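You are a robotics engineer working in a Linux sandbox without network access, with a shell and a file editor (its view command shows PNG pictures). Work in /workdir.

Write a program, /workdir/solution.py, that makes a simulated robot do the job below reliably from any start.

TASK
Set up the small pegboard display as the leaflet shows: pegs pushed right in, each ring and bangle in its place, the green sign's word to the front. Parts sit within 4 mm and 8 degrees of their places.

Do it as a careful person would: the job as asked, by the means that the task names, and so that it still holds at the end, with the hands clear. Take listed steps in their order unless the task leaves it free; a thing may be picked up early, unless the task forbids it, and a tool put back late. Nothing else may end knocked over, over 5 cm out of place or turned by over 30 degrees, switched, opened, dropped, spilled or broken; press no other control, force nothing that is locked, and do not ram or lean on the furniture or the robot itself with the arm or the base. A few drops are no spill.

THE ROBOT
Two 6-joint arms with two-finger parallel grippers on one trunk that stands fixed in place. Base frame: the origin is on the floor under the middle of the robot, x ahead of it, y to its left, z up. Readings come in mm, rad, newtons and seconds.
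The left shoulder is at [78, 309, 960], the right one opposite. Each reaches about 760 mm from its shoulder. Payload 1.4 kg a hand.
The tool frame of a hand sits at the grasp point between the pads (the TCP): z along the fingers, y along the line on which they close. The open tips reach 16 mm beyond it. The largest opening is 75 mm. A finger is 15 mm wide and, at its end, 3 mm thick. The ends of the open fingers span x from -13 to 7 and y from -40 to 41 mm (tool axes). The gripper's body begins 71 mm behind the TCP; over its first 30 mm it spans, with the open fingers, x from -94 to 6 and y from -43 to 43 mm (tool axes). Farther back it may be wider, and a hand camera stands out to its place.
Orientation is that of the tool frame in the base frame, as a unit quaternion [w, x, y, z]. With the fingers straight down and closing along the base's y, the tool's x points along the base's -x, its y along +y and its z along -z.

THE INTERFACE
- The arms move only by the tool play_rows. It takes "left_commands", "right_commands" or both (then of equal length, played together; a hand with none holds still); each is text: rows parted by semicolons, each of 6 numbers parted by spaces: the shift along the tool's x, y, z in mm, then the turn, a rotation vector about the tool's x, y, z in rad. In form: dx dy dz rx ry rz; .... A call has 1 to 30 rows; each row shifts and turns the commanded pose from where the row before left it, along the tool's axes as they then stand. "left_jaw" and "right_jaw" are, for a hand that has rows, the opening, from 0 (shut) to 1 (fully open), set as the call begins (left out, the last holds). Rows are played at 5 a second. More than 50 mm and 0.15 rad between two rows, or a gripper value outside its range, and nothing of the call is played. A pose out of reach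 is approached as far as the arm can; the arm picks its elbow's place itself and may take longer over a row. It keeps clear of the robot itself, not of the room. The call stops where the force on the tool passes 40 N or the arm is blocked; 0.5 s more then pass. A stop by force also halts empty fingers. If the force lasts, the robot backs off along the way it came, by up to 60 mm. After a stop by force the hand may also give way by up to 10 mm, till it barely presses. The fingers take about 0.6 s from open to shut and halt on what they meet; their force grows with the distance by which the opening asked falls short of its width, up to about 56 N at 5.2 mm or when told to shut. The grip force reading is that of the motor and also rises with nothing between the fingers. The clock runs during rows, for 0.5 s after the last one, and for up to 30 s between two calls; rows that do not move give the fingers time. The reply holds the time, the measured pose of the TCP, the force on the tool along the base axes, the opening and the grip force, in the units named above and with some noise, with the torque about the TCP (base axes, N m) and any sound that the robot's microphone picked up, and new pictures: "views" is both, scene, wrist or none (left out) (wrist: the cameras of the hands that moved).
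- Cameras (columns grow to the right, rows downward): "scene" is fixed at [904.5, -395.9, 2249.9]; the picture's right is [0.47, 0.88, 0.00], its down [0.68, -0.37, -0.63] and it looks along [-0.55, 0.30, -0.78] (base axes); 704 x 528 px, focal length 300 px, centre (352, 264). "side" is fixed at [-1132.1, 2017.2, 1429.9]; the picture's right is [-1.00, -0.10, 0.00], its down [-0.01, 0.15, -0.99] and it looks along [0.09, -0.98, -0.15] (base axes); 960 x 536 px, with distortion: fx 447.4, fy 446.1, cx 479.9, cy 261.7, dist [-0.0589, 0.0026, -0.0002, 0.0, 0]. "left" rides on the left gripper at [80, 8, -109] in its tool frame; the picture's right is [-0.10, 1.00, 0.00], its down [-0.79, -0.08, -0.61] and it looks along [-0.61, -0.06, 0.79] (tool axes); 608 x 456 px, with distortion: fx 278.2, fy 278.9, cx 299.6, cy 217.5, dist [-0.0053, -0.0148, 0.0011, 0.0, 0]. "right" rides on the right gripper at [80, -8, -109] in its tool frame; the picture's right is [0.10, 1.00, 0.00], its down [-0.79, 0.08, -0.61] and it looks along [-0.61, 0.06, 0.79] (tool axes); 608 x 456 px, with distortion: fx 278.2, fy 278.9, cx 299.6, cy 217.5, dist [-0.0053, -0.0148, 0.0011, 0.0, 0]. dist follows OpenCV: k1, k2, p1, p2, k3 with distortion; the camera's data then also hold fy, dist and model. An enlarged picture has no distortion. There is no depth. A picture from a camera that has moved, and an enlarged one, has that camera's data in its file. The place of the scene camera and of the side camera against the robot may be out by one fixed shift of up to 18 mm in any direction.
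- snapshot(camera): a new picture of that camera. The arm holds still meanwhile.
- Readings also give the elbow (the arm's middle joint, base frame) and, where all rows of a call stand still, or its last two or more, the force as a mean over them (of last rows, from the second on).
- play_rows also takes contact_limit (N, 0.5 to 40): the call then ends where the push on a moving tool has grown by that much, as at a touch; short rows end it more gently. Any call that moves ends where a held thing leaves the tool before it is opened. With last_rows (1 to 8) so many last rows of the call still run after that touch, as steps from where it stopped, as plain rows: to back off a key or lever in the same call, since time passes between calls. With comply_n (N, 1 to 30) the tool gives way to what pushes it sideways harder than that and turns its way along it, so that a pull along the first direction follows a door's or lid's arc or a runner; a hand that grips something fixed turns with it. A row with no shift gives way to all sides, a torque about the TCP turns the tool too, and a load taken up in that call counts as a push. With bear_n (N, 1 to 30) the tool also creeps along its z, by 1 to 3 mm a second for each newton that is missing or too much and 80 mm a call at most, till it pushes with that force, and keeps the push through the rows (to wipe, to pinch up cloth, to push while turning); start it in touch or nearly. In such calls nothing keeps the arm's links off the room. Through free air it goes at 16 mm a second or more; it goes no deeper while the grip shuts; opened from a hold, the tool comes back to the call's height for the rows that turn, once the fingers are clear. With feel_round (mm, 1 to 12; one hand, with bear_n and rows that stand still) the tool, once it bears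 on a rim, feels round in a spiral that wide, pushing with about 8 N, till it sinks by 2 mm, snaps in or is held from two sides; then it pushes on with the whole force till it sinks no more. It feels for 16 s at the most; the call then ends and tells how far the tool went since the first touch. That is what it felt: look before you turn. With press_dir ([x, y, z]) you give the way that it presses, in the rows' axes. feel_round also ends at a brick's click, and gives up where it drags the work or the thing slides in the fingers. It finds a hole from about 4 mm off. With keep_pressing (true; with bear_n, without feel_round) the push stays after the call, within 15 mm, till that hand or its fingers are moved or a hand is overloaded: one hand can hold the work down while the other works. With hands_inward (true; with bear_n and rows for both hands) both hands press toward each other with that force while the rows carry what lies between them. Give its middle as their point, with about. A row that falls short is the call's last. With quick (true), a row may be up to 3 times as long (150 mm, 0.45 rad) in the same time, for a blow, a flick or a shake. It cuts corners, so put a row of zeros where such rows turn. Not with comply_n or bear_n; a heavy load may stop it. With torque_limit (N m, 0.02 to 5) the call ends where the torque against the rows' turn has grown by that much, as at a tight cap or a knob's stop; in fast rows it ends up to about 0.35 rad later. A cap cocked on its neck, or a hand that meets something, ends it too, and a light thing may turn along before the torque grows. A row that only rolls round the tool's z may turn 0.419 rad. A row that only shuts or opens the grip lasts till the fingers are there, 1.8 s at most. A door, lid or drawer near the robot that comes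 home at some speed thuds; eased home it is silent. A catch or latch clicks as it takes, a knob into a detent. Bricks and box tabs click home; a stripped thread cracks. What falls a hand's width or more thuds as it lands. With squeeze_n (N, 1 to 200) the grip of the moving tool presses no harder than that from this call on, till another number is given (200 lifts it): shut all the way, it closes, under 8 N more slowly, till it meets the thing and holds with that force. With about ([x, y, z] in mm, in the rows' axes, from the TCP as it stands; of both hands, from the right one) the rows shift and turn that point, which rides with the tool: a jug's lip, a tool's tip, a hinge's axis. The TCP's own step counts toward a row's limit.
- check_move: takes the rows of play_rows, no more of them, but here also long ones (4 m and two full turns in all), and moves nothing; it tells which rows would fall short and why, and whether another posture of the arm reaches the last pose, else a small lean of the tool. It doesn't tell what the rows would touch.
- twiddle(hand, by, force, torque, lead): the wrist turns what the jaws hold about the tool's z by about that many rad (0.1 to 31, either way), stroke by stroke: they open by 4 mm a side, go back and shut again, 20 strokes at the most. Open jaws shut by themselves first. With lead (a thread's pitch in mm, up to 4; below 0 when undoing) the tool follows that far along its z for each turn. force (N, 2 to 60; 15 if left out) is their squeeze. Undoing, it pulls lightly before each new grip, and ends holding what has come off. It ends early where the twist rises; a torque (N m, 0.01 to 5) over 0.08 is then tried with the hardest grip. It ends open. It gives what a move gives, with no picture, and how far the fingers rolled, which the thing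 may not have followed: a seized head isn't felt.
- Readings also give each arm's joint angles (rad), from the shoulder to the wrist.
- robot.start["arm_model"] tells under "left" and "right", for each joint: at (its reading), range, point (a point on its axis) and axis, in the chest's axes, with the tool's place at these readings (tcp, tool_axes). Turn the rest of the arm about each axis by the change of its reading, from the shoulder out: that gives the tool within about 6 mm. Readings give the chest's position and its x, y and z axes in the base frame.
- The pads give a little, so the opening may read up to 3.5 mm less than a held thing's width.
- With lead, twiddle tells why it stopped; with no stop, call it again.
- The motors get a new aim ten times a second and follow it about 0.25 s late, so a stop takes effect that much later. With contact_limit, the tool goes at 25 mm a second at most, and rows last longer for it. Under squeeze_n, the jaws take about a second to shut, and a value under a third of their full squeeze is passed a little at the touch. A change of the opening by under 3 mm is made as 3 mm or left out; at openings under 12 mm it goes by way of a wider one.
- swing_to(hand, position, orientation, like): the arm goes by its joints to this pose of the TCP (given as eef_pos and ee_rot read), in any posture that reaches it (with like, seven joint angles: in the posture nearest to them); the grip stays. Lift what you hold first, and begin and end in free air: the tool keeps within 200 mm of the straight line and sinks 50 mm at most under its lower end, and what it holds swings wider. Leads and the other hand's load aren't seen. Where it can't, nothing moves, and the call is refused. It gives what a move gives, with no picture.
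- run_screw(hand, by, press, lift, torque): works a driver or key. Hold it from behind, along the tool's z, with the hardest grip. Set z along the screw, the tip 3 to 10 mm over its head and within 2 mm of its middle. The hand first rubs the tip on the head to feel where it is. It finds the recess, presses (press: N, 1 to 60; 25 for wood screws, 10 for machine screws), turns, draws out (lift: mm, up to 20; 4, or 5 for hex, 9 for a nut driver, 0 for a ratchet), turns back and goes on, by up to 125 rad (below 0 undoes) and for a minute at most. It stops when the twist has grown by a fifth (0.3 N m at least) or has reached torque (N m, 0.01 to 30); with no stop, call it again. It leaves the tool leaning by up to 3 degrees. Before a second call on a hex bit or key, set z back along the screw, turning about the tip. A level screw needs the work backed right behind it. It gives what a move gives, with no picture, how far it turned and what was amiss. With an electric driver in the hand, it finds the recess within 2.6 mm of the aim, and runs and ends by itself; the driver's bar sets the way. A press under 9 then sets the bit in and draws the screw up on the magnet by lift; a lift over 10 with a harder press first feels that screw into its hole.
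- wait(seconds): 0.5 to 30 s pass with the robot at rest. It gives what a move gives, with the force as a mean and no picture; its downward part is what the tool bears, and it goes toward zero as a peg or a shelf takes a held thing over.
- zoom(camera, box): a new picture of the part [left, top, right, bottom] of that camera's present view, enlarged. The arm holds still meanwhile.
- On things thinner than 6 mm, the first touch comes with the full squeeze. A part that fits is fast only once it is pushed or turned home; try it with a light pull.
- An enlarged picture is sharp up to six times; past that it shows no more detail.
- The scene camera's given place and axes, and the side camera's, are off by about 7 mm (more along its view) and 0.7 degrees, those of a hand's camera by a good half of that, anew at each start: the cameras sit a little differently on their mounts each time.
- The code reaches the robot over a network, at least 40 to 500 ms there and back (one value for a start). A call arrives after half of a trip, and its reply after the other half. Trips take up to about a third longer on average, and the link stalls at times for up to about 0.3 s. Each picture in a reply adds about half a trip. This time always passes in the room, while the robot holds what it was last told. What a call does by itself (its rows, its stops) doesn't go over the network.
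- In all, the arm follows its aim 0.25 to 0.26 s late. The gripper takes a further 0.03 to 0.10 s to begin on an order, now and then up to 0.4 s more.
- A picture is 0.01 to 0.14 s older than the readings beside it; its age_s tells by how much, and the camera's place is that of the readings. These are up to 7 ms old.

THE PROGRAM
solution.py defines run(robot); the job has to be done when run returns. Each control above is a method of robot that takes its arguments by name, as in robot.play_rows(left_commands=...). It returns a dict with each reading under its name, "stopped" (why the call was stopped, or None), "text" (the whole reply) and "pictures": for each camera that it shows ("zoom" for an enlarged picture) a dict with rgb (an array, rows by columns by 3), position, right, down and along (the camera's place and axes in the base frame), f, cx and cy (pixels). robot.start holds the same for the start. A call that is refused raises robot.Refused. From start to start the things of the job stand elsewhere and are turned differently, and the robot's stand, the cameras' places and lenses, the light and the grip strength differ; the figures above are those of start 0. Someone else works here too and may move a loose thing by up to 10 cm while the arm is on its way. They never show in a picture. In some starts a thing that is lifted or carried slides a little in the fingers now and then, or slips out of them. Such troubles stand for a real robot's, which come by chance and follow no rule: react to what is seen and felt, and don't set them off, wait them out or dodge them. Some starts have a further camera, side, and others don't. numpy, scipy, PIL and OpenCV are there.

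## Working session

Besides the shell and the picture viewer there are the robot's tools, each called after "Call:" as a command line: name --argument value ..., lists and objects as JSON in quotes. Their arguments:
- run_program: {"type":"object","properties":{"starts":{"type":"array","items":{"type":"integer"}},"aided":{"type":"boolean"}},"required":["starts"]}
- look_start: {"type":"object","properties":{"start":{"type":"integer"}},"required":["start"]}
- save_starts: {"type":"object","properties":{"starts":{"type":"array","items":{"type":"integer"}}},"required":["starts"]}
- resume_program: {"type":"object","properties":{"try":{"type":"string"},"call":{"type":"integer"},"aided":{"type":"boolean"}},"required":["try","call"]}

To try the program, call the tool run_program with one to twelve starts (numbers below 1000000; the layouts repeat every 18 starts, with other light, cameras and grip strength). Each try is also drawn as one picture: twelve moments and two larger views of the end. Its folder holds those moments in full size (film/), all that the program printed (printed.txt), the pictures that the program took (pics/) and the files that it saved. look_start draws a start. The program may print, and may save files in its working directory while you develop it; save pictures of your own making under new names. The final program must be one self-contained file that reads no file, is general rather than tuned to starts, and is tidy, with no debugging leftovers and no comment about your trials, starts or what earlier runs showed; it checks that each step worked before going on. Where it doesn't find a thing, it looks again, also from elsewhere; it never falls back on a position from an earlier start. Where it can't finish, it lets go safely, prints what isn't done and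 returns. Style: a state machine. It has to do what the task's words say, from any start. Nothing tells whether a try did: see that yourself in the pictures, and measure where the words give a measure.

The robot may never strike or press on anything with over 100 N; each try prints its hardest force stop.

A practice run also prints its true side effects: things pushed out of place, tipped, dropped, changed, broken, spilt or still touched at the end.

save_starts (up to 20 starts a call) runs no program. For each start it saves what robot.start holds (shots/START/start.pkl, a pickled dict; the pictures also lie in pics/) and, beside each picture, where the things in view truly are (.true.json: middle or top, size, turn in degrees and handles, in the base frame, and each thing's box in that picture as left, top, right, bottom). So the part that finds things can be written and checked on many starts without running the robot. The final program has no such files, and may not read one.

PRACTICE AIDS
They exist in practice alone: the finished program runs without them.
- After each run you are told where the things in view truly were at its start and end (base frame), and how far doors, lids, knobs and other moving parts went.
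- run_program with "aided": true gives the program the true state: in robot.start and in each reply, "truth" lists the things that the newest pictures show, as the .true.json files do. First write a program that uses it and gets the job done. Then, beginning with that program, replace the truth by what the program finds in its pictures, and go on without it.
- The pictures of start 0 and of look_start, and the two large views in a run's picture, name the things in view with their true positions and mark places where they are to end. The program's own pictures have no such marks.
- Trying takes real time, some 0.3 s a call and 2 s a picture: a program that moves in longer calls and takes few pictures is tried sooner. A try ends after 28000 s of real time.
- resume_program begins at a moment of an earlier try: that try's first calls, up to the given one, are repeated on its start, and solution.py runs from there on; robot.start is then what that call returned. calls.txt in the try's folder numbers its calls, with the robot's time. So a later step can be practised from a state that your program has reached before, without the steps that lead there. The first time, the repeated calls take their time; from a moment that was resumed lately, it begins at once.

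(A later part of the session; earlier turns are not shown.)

Call:
resume_program --try "042_start11" --call 231

```text
start 11: the program crashed; ended at 426 s after 2 calls; force stops 0; side effects: show peg is still touched; picture: runs/043_start11/film.png
truly, at the start (base frame, mm): display foot middle [450.0, 3.0, 757.0], turned -82.0 degrees; small pegboard middle [411.0, 299.0, 865.0], turned -1.0 degrees; display peg middle [274.0, 115.0, 759.0], turned -80.0 degrees; display peg middle [281.0, 77.0, 759.0], turned -80.0 degrees; display peg middle [287.0, 42.0, 759.0], turned -80.0 degrees; display peg middle [293.0, 6.0, 759.0], turned -80.0 degrees; display peg middle [299.0, -29.0, 759.0], turned -80.0 degrees; display peg middle [305.0, -65.0, 759.0], turned -80.0 degrees; ring shelf middle [329.0, 209.0, 748.0], turned 176.0 degrees; ring cone middle [557.0, -225.0, 764.0], turned -105.0 degrees; wide band ring middle [506.0, -228.0, 744.0], turned -66.0 degrees; ring cone middle [440.0, -259.0, 764.0], turned -94.0 degrees; wide band ring middle [421.0, -189.0, 744.0], turned -80.0 degrees; resin bangle middle [321.0, -277.0, 748.0], turned -101.0 degrees; resin bangle middle [210.0, -152.0, 748.0], turned -103.0 degrees; resin bangle middle [209.0, -289.0, 748.0], turned -86.0 degrees
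truly, at the end (base frame, mm): display foot middle [479.0, -17.0, 757.0], turned -75.0 degrees; small pegboard middle [487.0, -16.0, 863.0], turned -75.0 degrees; display peg middle [274.0, 115.0, 759.0], turned -80.0 degrees; display peg middle [281.0, 77.0, 759.0], turned -80.0 degrees; display peg middle [287.0, 42.0, 759.0], turned -80.0 degrees; display peg middle [421.0, -35.0, 815.0], turned 98.0 degrees; display peg middle [434.0, 64.0, 810.0], turned 114.0 degrees; display peg middle [305.0, -65.0, 759.0], turned -80.0 degrees; ring shelf middle [329.0, 209.0, 748.0], turned 176.0 degrees; ring cone middle [557.0, -225.0, 764.0], turned -105.0 degrees; wide band ring middle [506.0, -228.0, 744.0], turned -66.0 degrees; ring cone middle [440.0, -259.0, 764.0], turned -94.0 degrees; wide band ring middle [421.0, -189.0, 744.0], turned -80.0 degrees; resin bangle middle [321.0, -277.0, 748.0], turned -101.0 degrees; resin bangle middle [210.0, -152.0, 748.0], turned -103.0 degrees; resin bangle middle [209.0, -289.0, 748.0], turned -86.0 degrees
Traceback (most recent call last):
  File "solution.py", line 26, in run
    resume(robot,'042_start11',231,None,before)
    ~~~~~~^^^^^^^^^^^^^^^^^^^^^^^^^^^^^^^^^^^^^
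  File "/workdir/dev/dbg.py", line 115, in resume
    if before: state=before(G.job) or state
                     ~~~~~~^^^^^^^
  File "solution.py", line 21, in before
    arm.send(np.array(rows)); L.append(c-arm.read)
    ~~~~~~~~^^^^^^^^^^^^^^^^
  File "/workdir/dev/core.py", line 428, in send
    if not self.take(self.robot.play_rows(**options)):
                     ~~~~~~~~~~~~~~~~~~~~^^^^^^^^^^^
  File "/workdir/dev/rec.py", line 11, in g
    s.n+=1; r=f(**kw)
              ~^^^^^^
Refused: row 2 steps farther than a row can; nothing moved
```

```bash
cd /workdir; cat runs/043_start11/log.txt
```

```text
cat: runs/043_start11/log.txt: No such file or directory
```

```bash
cd /workdir; wc -l dev/*.py; cat solution.py
```

```text
   282 dev/act.py
   216 dev/cal.py
   543 dev/core.py
   117 dev/dbg.py
   186 dev/find.py
   449 dev/job.py
   531 dev/plan.py
    25 dev/rec.py
   224 dev/see.py
    39 dev/tmplook.py
    17 dev/tmpsurvey.py
    38 dev/tmpx.py
  2667 total
import sys; sys.path.insert(0,'/workdir/dev')
from dbg import *
def before(j):
    np.set_printoptions(precision=1,suppress=True,linewidth=200)
    th=j.step.thing; arm=th.holder; j.goal=j.step
    st=j.goal.station(j.planned_board()); place=st.poses[j.like]
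    def at(d): return place@shift(z=d-17.5)@inv(th.local)
    j.travel(arm,at(-22))
    rng=np.random.default_rng(0)
    pats={'alt 2.4>0.8 x10':np.linspace(2.4,.8,10)*(-1)**np.arange(10),
          'alt 2.4>0.8 x18':np.linspace(2.4,.8,18)*(-1)**np.arange(18),
          'dbl 1.6>0.6 x16':np.repeat(np.linspace(1.6,.6,8)*(-1)**np.arange(8),2),
          'alt 4>1 x14':np.linspace(4,1,14)*(-1)**np.arange(14)}
    for name,p in pats.items():
        L=[]
        for k in range(7):
            T=at(-22)@shift(*rng.uniform(-3,3,3))
            c=arm.aim(arm.to_read(arm.solve(T)))
            c0=inverse(arm.stand,arm.command); t0=arm.reply['clock']
            rows=[c0+(c-c0)*min(1,(i+1)/3)+a*BAND for i,a in enumerate(p)]+[c]
            arm.send(np.array(rows)); L.append(c-arm.read)
        L=np.array(L); J=jacobian(arm.base,arm.q,apply(arm.pose@th.local,(0,0,39)))[:3]
        P(name,'t',arm.reply['clock']-t0,'mean',L.mean(0)*1e3,'sd',L.std(0)*1e3,'tip sd',np.round(((L-L.mean(0))@J.T).std(0),2).tolist())
    G.stop=lambda j,s:True
def run(robot):
    resume(robot,'042_start11',231,None,before)
```

```bash
cd /workdir; cat dev/core.py
```

```text
import cv2
import numpy as np
from scipy.optimize import least_squares
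from scipy.spatial.transform import Rotation

TABLE = 740.0
UP = np.array([0.0, 0.0, 1.0])


# ---------------------------------------------------------------- geometry

def pose(R=None, p=None):
    T = np.eye(4)
    if R is not None:
        T[:3, :3] = R
    if p is not None:
        T[:3, 3] = p
    return T


def shift(x=0.0, y=0.0, z=0.0):
    return pose(p=[x, y, z])


def rot(vector):
    return cv2.Rodrigues(np.asarray(vector, float))[0]


def log(R):
    return Rotation.from_matrix(R).as_rotvec()


def turn(axis, degrees):
    return pose(rot(np.eye(3)["xyz".index(axis)] * np.radians(degrees)))


def inv(T):
    return np.linalg.inv(T)


def apply(T, points):
    return np.asarray(points, float) @ T[:3, :3].T + T[:3, 3]


def moved(T, by):
    """The pose T shifted along the base axes."""
    return pose(p=by) @ T


def unit(v):
    return v / np.maximum(np.linalg.norm(v, axis=-1, keepdims=True), 1e-9)


def wrap(angle):
    return (angle + np.pi) % (2 * np.pi) - np.pi


def yaw_of(T):
    return np.degrees(np.arctan2(T[1, 0], T[0, 0]))


def angle_between(a, b):
    return np.degrees(np.arccos(np.clip(unit(a) @ unit(b), -1, 1)))


def hand(heading, pitch, roll=0.0):
    """Tool orientation: fingers leaning by pitch from straight down toward the heading."""
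    return turn("z", heading) @ turn("y", 180 - pitch) @ turn("z", roll)


def between(A, B, step=4.0, angle=0.03):
    """Poses on the straight way from A (left out) to B."""
    w, d = log(A[:3, :3].T @ B[:3, :3]), B[:3, 3] - A[:3, 3]
    n = max(1, int(np.ceil(max(np.linalg.norm(d) / step, np.linalg.norm(w) / angle))))
    return [pose(A[:3, :3] @ rot(w * k / n), A[:3, 3] + d * k / n) for k in range(1, n + 1)]


# ---------------------------------------------------------------- kinematics

JOINTS = [0, 1, 3, 4, 5, 6]
LOW = np.array([-2.5, -1.535, 0.30, -1.535, 0.035, -2.059])
HIGH = np.array([2.5, 2.059, 3.054, 1.535, 3.106, 2.059])
SHOULDER, UPPER, FOREARM, CRANK, WRIST, REACH, OFFSET = 20.0, 264.0, 252.2, 0.2402, 74.0, 166.4, 44.0


def chain(base, q):
    """Joint points, joint axes and tool pose for joint angles q (..., 6) of an arm with this base pose."""
    q = np.asarray(q, float)
    c, s = np.cos(q[..., :1]), np.sin(q[..., :1])
    out, side = np.concatenate([c, s, 0 * c], -1), np.concatenate([-s, c, 0 * c], -1)

    def lean(a):
        return out * np.sin(a)[..., None] + UP * np.cos(a)[..., None]

    a = q[..., 1] + q[..., 2] + q[..., 3]
    shoulder = SHOULDER * out
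    elbow = shoulder + UPPER * lean(q[..., 1])
    knuckle = elbow + FOREARM * lean(q[..., 1] + q[..., 2] - CRANK)
    z1, x1 = lean(a), lean(a + np.pi / 2)
    wrist = knuckle + WRIST * z1
    c, s = np.sin(q[..., 4:5]), -np.cos(q[..., 4:5])
    y1, z = side * c + z1 * s, z1 * c - side * s
    c, s = np.cos(q[..., 5:]), np.sin(q[..., 5:])
    x, y = x1 * c + y1 * s, y1 * c - x1 * s
    T = np.zeros(q.shape[:-1] + (4, 4))
    T[..., :3, :] = np.stack([x, y, z, wrist + REACH * z + OFFSET * x], -1)
    T[..., 3, 3] = 1
    points = np.stack([0 * out, shoulder, elbow, knuckle, wrist, wrist], -2)
    return apply(base, points), np.stack([UP + 0 * out, side, side, side, x1, z], -2) @ base[:3, :3].T, base @ T


def forward(base, q):
    return chain(base, q)[2]


def jacobian(base, q, point=None):
    points, axes, T = chain(base, q)
    point = T[:3, 3] if point is None else point
    return np.vstack([np.cross(axes, point - points).T, axes.T])


def inverse(base, T):
    """Joint angles for tool poses T (..., 4, 4); out of reach they break the elbow's limit."""
    T = inv(base) @ T
    x, z = T[..., :3, 0], T[..., :3, 2]
    w = T[..., :3, 3] - REACH * z - OFFSET * x
    q0 = np.arctan2(w[..., 1], w[..., 0])
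    out = np.stack([np.cos(q0), np.sin(q0), 0 * q0], -1)
    side = np.cross(UP, out)
    b = np.arcsin(np.clip(-(z * side).sum(-1), -1, 1))
    a = np.arctan2((z * out).sum(-1), z[..., 2])
    z1 = out * np.sin(a)[..., None] + UP * np.cos(a)[..., None]
    y1 = side * np.cos(b)[..., None] + z1 * np.sin(b)[..., None]
    q5 = np.arctan2((x * y1).sum(-1), (x * np.cross(side, z1)).sum(-1))
    k = w - WRIST * z1
    r, h = (k * out).sum(-1) - SHOULDER, k[..., 2]
    bend = np.arccos(np.clip((r * r + h * h - UPPER ** 2 - FOREARM ** 2) / (2 * UPPER * FOREARM), -1, 1))
    q1 = np.arctan2(r, h) - np.arctan2(FOREARM * np.sin(bend), UPPER + FOREARM * np.cos(bend))
    return np.stack([q0, q1, bend + CRANK, wrap(a - q1 - bend - CRANK), b + np.pi / 2, q5], -1)


def slack(q):
    """Distance in rad from the nearest joint limit; the stretched elbow counts as one."""
    return np.minimum(q - LOW - [0, 0, 0.15, 0, 0.1, 0], HIGH - q - [0, 0, 0, 0, 0.1, 0]).min(-1)


def gravity(base, q):
    """Torque (N m) of the arm's own weight on each joint."""
    points, axes, T = chain(base, q)
    tool = T[..., :3, 3] - 30 * T[..., :3, 0] - 100 * T[..., :3, 2]
    middles = [(points[..., i, :] + points[..., i + 1, :]) / 2 for i in range(1, 5)] + [tool]
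    torque = np.zeros(np.shape(q))
    for last, (mass, middle) in enumerate(zip((1.2, 1.0, 0.45, 0.4, 0.7), middles), 1):
        arm = np.cross(middle[..., None, :] - points, -9.81e-3 * mass * UP)
        torque += (arm * axes).sum(-1) * (np.arange(6) <= last)
    return torque


# ---------------------------------------------------------------- collision model

FIN = np.array([(-3, 12, 4), (2, 12, 4), (-8, 3, 5), (1, 3, 5), (-14, -9, 6), (0, -9, 6), (-22, -22, 7),
                (-2, -22, 7), (-32, -37, 9), (-3, -37, 9), (-50, -53, 11), (-27, -55, 11), (-5, -55, 11),
                (-82, -67, 12), (-62, -65, 12)], float)
PALM = np.array([(x, y, -82, 13) for x in (-82, -58, -32, -7) for y in (-31, 0, 31)]
                + [(-44, 0, -115, 32), (-44, 0, -150, 32), (-44, 0, -180, 32), (-82, 0, -102, 15),
                   (20, 0, -105, 13), (55, 0, -115, 13), (96, 0, -126, 24)], float)


def hand_balls(gap):
    """Spheres (x, y, z, radius) in the tool frame that stand for the gripper and its camera."""
    fins = [np.c_[FIN[:, 0], s * (gap / 2 + FIN[:, 2] * 0.9 - 2), FIN[:, 1:]] for s in (-1, 1)]
    return np.vstack(fins + [PALM])


def arm_balls(base, q, balls):
    """Centres (..., n, 3) and radii of the arm's spheres together with the tool's spheres."""
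    points, axes, T = chain(base, q)
    shoulder, elbow, knuckle, wrist = (points[..., i, :] for i in (1, 2, 3, 4))
    links = ([shoulder + (elbow - shoulder) * t for t in (0.1, 0.4, 0.7, 1.0)]
             + [elbow + (knuckle - elbow) * t for t in (0.25, 0.5, 0.75, 1.0)]
             + [wrist - 62 * axes[..., 4, :], (wrist + knuckle) / 2 - 45 * axes[..., 4, :]])
    tool = np.einsum("...ij,nj->...ni", T[..., :3, :3], balls[:, :3]) + T[..., None, :3, 3]
    return np.concatenate([np.stack(links, -2), tool], -2), np.r_[[45] * 4, [40] * 4, 42, 30, balls[:, 3]]


class Box:
    """A solid box, given by the pose of its middle and its half size."""

    def __init__(self, T, half):
        self.pose, self.half = T, np.array(half, float)
        span = np.abs(T[:3, :3]) @ self.half
        self.low, self.high = T[:3, 3] - span, T[:3, 3] + span

    def beyond(self, local):
        return np.abs(local) - self.half

    def distance(self, points):
        d = self.beyond((points - self.pose[:3, 3]) @ self.pose[:3, :3])
        return np.linalg.norm(np.maximum(d, 0), axis=-1) + np.minimum(d.max(-1), 0)

    def balls(self, radius):
        """Spheres that fill the solid."""
        radius = min(radius, max(self.half))
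        ticks = [np.linspace(-1, 1, int(np.ceil(max(h - radius, 0) * 1.6 / radius)) + 1) * max(h - radius, 0)
                 for h in self.half]
        grid = apply(self.pose, np.stack(np.meshgrid(*ticks), -1).reshape(-1, 3))
        return np.c_[grid, np.full(len(grid), radius)][self.distance(grid) < 0]

    def hides(self, eye, points):
        """Which points have the box between them and the eye."""
        start = apply(inv(self.pose), eye)
        way = apply(inv(self.pose), points) - start
        way = np.where(np.abs(way) < 1e-9, 1e-9, way)
        a, b = (-self.half - start) / way, (self.half - start) / way
        enter, leave = np.minimum(a, b).max(1), np.maximum(a, b).min(1)
        return (enter < leave) & (leave > 0) & (enter < 0.995)


class Can(Box):
    """A solid cylinder about z."""

    def beyond(self, local):
        return np.stack([np.hypot(local[..., 0], local[..., 1]), np.abs(local[..., 2])], -1) - self.half[1:]


def distances(centres, radii, solids):
    """Least distance of spheres (..., n) from each of the solids (..., k); far ones count as 30 mm away."""
    flat = centres.reshape(-1, len(radii), 3)
    low, high = flat.min(0) - radii[:, None] - 30, flat.max(0) + radii[:, None] + 30
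    found = np.full(centres.shape[:-2] + (len(solids),), 30.0)
    for k, solid in enumerate(solids):
        near = np.all((solid.high > low) & (solid.low < high), 1)
        if near.any():
            found[..., k] = (solid.distance(centres[..., near, :]) - radii[near]).min(-1)
    return found


def least_distance(centres, radii, solids):
    return distances(centres, radii, solids).min(-1, initial=30.0)


TRUNK = [Box(shift(0, 0, 830), (162, 520, 28)), Box(shift(-60, 0, 1200), (55, 70, 330)),
         Box(shift(60, 300, 900), (50, 50, 65)), Box(shift(60, -300, 900), (50, 50, 65))]


# ---------------------------------------------------------------- one arm

class Trouble(Exception):
    """A step could not be done as planned."""


BAND = np.array([3.0, 12.5, 6.0, 11.0, 7.5, 5.5]) / 1000
STIFFNESS = np.array([80.0, 80.0, 80.0, 10.0, 10.0, 10.0])


class Arm:
    """One arm. Poses given to it and taken from it are true ones: readings plus the calibrated errors."""

    def __init__(self, robot, name):
        self.robot, self.name = robot, name
        self.sign = 1 if name == "left" else -1
        self.base = self.stand = shift(60.0, 300.0 * self.sign, round(robot.start["chest position"][2]))
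        self.offset, self.play, self.flex = np.zeros(6), np.zeros(6), np.zeros(6)
        self.bias, self.way = np.zeros(6), np.zeros(6)
        self.other, self.read, self.grey = None, None, np.zeros(3)
        self.load, self.forces = np.zeros((0, 4)), {}
        self.update(robot.start)
        self.command = forward(self.stand, self.read)
        picture = robot.start["pictures"][name]
        self.mount = inv(self.command) @ camera_pose(picture)

    def update(self, reply):
        q = np.array(reply[self.name + "_joint angles"])[JOINTS]
        if self.name == "left":
            q = q * [-1, 1, 1, 1, -1, -1] + [0, 0, 0, 0, np.pi, 0]
        w, x, y, z = reply[self.name + "_ee_rot"]
        T = forward(self.stand, q)
        miss = np.r_[reply[self.name + "_eef_pos"] - T[:3, 3],
                     log(Rotation.from_quat([x, y, z, w]).as_matrix() @ T[:3, :3].T)]
        weight = np.array([10, 10, 10, 1500, 1500, 1500.0])
        rows = np.vstack([jacobian(self.stand, q) * weight[:, None], np.eye(6) * 2500])
        q = q + np.linalg.lstsq(rows, np.r_[miss * weight, np.zeros(6)], rcond=None)[0]
        if self.read is not None:
            self.way = np.clip(self.way + (q - self.read) / 0.003, -1, 1)
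        self.read = q
        self.gap = reply[self.name + "_finger_gap"]
        self.force = np.array(reply.get(self.name + "_mean force", reply[self.name + "_force"]))

    def effort(self, q):
        """Joint torques (N m) for the forces that the tool is to exert: (point of the tool, force) by name."""
        points, axes, T = chain(self.base, q)
        torque = np.zeros(np.shape(q))
        for point, force in self.forces.values():
            torque += (np.cross((T[..., :3, :3] @ point + T[..., :3, 3])[..., None, :] - points, force) * axes).sum(-1)
        return torque / 1000

    def strain(self, q, way, effort=None):
        """The side of its backlash that each joint lies on, and the torque on it."""
        torque = gravity(self.base, q) - (self.effort(q) if effort is None else effort)
        return np.clip(torque / [0.1, 0.1, 0.1, 0.03, 0.03, 0.03] - way, -1, 1), torque

    def error(self, q, way, effort=None):
        side, torque = self.strain(q, way, effort)
        return self.offset + self.play * side + self.flex * torque

    def aim(self, read):
        """The command under which the joints stay at these readings."""
        return read + self.bias + self.effort(read) / STIFFNESS

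    @property
    def lag(self):
        """How far the command lies beyond what holds the joints where they are."""
        return inverse(self.stand, self.command) - self.aim(self.read)

    @property
    def q(self):
        return self.read + self.error(self.read, self.way)

    @property
    def pose(self):
        return forward(self.base, self.q)

    def to_read(self, q, way=0.0):
        return q - self.error(q, way)

    def solve(self, T):
        return inverse(self.base, T)

    def room(self, q):
        """How far true joint angles q are from the limits, which hold for the readings."""
        return slack(self.to_read(q))

    def clearances(self, q, solids, gap=None, load=None):
        """Distances (mm) of the arm and what it holds from the table, the trunk, its own shoulder and each solid."""
        balls = hand_balls(self.gap if gap is None else gap)
        centres, radii = arm_balls(self.base, q, np.vstack([balls, self.load if load is None else load]))
        table, others = (centres[..., 2] - radii).min(-1) - TABLE + 3, distances(centres, radii, solids)
        centres, radii = arm_balls(self.stand, self.to_read(q), balls)
        own = np.linalg.norm(centres[..., 10:, None, :] - centres[..., None, :2, :], axis=-1) - radii[10:, None] - radii[:2]
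        robot = [table, least_distance(centres[..., 7:, :], radii[7:], TRUNK), own.min((-1, -2))]
        return np.concatenate([np.stack(robot, -1), others], -1)

    def clearance(self, q, solids, gap=None, load=None):
        return self.clearances(q, solids, gap, load).min(-1)

    def apart(self, q, gap=None, load=None, other=None):
        """Least distance from the other arm."""
        load = self.load if load is None else load
        mine, r = arm_balls(self.base, q, np.vstack([hand_balls(self.gap if gap is None else gap), load]))
        o = self.other
        theirs, s = arm_balls(o.base, o.q if other is None else other, np.vstack([hand_balls(o.gap), o.load]))
        square = (mine ** 2).sum(-1)[..., None] + (theirs ** 2).sum(-1) - 2 * mine @ theirs.T
        return (np.sqrt(np.maximum(square, 0)) - r[:, None] - s).min((-1, -2))

    def route(self, goal, solids, margin=18.0, upright=None):
        """A free way through joint space to the goal, as a list of corners."""
        start = self.q

        def free(q):
            return np.c_[self.clearances(q, solids), self.apart(q) - 15]

        ends = np.array([start, goal])
        near = free(ends) - 2

        def open_leg(a, b):
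            n = int(np.abs(b - a).max() / 0.025) + 2
            for t in (np.linspace(0, 1, 7)[1:-1], np.linspace(0, 1, n)):
                q = a + (b - a) * t[:, None]
                need = np.minimum(margin, (near + 60 * np.abs(q[:, None] - ends).max(-1, keepdims=True)).min(1))
                if np.any(free(q) < need):
                    return False
                if upright is not None and np.any(forward(self.base, q)[:, 2, :3] @ upright < 0.77):
                    return False
            return True

        if open_leg(start, goal):
            return [goal]
        random = np.random.default_rng(1)
        trees = [[[start]], [[goal]]]
        for spread in (0.15, 0.3, 0.3, 0.5, 0.5, 0.8, 0.8):
            vias = start + (goal - start) * random.uniform(0, 1, (120, 1)) + random.normal(0, spread, (120, 6))
            vias = vias[(self.room(vias) > 0.05) & (free(vias).min(1) > margin)]
            for via in sorted(vias, key=lambda v: np.linalg.norm(v - start) + np.linalg.norm(v - goal))[:40]:
                reached = []
                for tree in trees:
                    nearest = sorted(tree, key=lambda way: np.linalg.norm(way[-1] - via))[:3]
                    way = next((w for w in [tree[0]] + nearest[len(tree) == 1:] if open_leg(w[-1], via)), None)
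                    if way is not None:
                        tree.append(way + [via])
                        reached.append(way)
                if len(reached) == 2:
                    return reached[0][1:] + [via] + reached[1][::-1]
        raise Trouble("no free way for the %s arm" % self.name)

    def rows(self, commands):
        """Text rows that take the commanded pose through the given commanded joint angles."""
        text, self.played = [], [self.command]
        for T in forward(self.stand, np.clip(commands, LOW + 0.004, HIGH - 0.004)):
            step = inv(self.command) @ T
            row = np.r_[step[:3, 3].round(3), log(step[:3, :3]).round(6)]
            self.command = self.command @ pose(rot(row[3:]), row[:3])
            self.played.append(self.command)
            text.append(" ".join("%.6f" % v for v in row))
        return "; ".join(text)

    def spaced(self, commands, step, angle=0.12):
        """Commanded joint angles, evenly spaced so that no row is longer than the step."""
        path = [inverse(self.stand, self.command)]
        for q in commands:
            path += list(np.linspace(path[-1], q, int(np.abs(q - path[-1]).max() / 0.01) + 2)[1:])
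        path = np.array(path)
        T = forward(self.stand, path)
        travel = np.linalg.norm(np.diff(T[:, :3, 3], axis=0), axis=1) / step
        swing = np.linalg.norm(np.diff(T[:, :3, :3], axis=0), axis=(1, 2)) / np.sqrt(2) / angle
        length = np.r_[0, np.cumsum(np.maximum(np.maximum(travel, swing), np.abs(np.diff(path, axis=0)).max(1) / 0.15))]
        n = max(1, int(np.ceil(length[-1])))
        ticks = np.arange(1, n + 1, dtype=float)
        if n > 2:
            ticks = np.r_[0.4, ticks[:-1], n - 0.5, n - 0.15, n]
        return np.stack([np.interp(ticks * length[-1] / n, length, path[:, j]) for j in range(6)], -1)

    def send(self, commands, **options):
        """Plays commanded joint angles; tells whether all of them ran."""
        if "jaw" in options:
            options[self.name + "_jaw"] = float(np.clip(options.pop("jaw") / 75.0, 0, 1))
        for first in range(0, len(commands), 30):
            options[self.name + "_commands"] = self.rows(commands[first:first + 30])
            if not self.take(self.robot.play_rows(**options)):
                return False
        return True

    def take(self, reply):
        self.update(reply)
        self.other.update(reply)
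        self.reply = reply
        if reply["stopped"] or "reach" in reply["text"]:
            self.command = forward(self.stand, self.read)
            return False
        return True

    def lead(self, path):
        """Commands for true joint angles: each joint is led by its friction in the way that it goes."""
        way, last, commands = self.way.copy(), self.q, []
        for q in path:
            way = np.clip(way + (q - last) / 0.003, -1, 1)
            last = q
            commands.append(self.aim(self.to_read(q, way)) + BAND * way)
        return commands, way

    def follow(self, path, step=35.0, learn=0.5, **options):
        """Moves through true joint angles; tells whether it got to the end without a stop."""
        dense = [self.q]
        for q in path:
            dense += list(np.linspace(dense[-1], q, int(np.abs(q - dense[-1]).max() / 0.03) + 2)[1:])
        commands, way = self.lead(dense[1:])
        before = self.read
        if not self.send(self.spaced(commands, step), **options):
            return False
        sure = (np.abs(way) == 1) & (np.abs(self.read - before) > 0.01)
        self.bias += np.where(sure, learn * (self.lag - BAND * way), 0)
        self.way = np.where(sure, way, self.way)
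        return True

    def line(self, goal, step=20.0, **options):
        """Moves the tool straight to a pose."""
        path = self.solve(np.array(between(self.pose, goal, 8.0, 0.05)))
        if self.room(path).min() < min(-0.02, self.room(self.q) - 0.02):
            raise Trouble("the %s arm does not reach" % self.name)
        return self.follow(path, step, **options)

    def go(self, goal, solids, step=40.0, **options):
        """Moves by a free way to a pose or to true joint angles."""
        goal = self.solve(goal) if np.ndim(goal) == 2 else np.asarray(goal, float)
        if self.room(goal) < -0.02:
            raise Trouble("the %s arm does not reach" % self.name)
        self.escape(solids)
        if not self.follow(self.route(goal, solids, **options), step) or self.short_of(forward(self.base, goal)):
            raise Trouble("the %s arm was held up on its way" % self.name)

    def short_of(self, goal):
        return np.linalg.norm(self.pose[:3, 3] - goal[:3, 3]) > 28

    def escape(self, solids):
        """Steps straight away from what the arm is touching or nearly touching."""
        for _ in range(4):
            T = self.pose
            ways = unit(np.array([UP, -T[:3, 2], UP - T[:3, 2], (-1, 0, 0), (-1, 0, 1), (0, 1, 1), (0, -1, 1), (1, 0, 1)]))
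            q = self.solve(np.array([[moved(T, d * way) for d in (0, 5, 10, 16)] for way in ways]))
            free = np.minimum(self.clearance(q, solids), 12) - 100 * (self.room(q) < min(0, self.room(self.q)) - 0.01)
            k = int(free.sum(1).argmax())
            if free[k, 0] > 3 or free[k, -1] < free[k, 0] + 2 or not self.line(moved(T, 16 * ways[k]), 8.0):
                return

    def rest(self, rows=0, **options):
        """Takes the lead off all joints, so that friction holds the arm where it is, and waits for some rows."""
        return self.send(list(self.spaced([self.aim(self.read)], 10.0)) + [self.aim(self.read)] * rows, **options)

    def settle(self, goal, point=(0, 0, 0), tolerance=0.7, lever=40.0, weights=None, tries=14):
        """Nudges single joints until a point of the tool is where the goal pose has it."""
        scale = np.diag([1, 1, 1, lever, lever, lever])
        if weights is not None:
            scale[:3, :3] = weights
        extra, misses = np.full(6, -0.002), []
        for _ in range(tries):
            T = self.pose
            here = apply(T, point)
            miss = scale @ np.r_[apply(goal, point) - here, log(goal[:3, :3] @ T[:3, :3].T)]
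            misses.append(np.linalg.norm(miss))
            if misses[-1] < tolerance or (len(misses) > 4 and min(misses[-4:]) > max(0.8 * misses[-5], 2.0)):
                break
            rows = scale @ jacobian(self.base, self.q, here)
            choices = []
            for mask in SUBSETS:
                step = np.zeros(6)
                step[mask] = np.linalg.lstsq(rows[:, mask], miss, rcond=None)[0]
                noise = (0.0012 * np.linalg.norm(rows[:, mask])) ** 2
                choices.append((np.sum((miss - rows @ step) ** 2) + 0.5 * noise + 1e3 * step @ step, step))
            step = min(choices, key=lambda c: c[0])[1]
            way, before = np.sign(step), self.read
            backlash = self.error(before, np.where(way == 0, self.way, way)) - self.error(before, self.way)
            command = self.aim(before + step - backlash) + way * (BAND + extra)
            if not self.send(self.spaced([command], 10.0)):
                return np.inf
            went = (self.read - before) * way
            short = np.abs(step - backlash) - went
            extra += np.where(way != 0, np.clip(np.where(went < 0.0005, 0.002, 0.5 * short), -0.002, 0.003), 0)
            self.bias += np.where((way != 0) & (went > 0.001), 0.25 * (self.lag - BAND * way), 0)
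        else:
            T = self.pose
            miss = scale @ np.r_[apply(goal, point) - apply(T, point), log(goal[:3, :3] @ T[:3, :3].T)]
        return np.linalg.norm(miss)

    def grip(self, gap, squeeze=200, rows=5):
        """Sets the fingers while the arm stands still."""
        self.rest(rows, jaw=gap, squeeze_n=squeeze)


SUBSETS = [np.array([bool(n >> j & 1) for j in range(6)]) for n in range(1, 64)]


def camera_pose(picture):
    axes = np.array([picture["right"], picture["down"], picture["along"]]).T
    return pose(Rotation.from_matrix(axes).as_matrix(), picture["position"])
```

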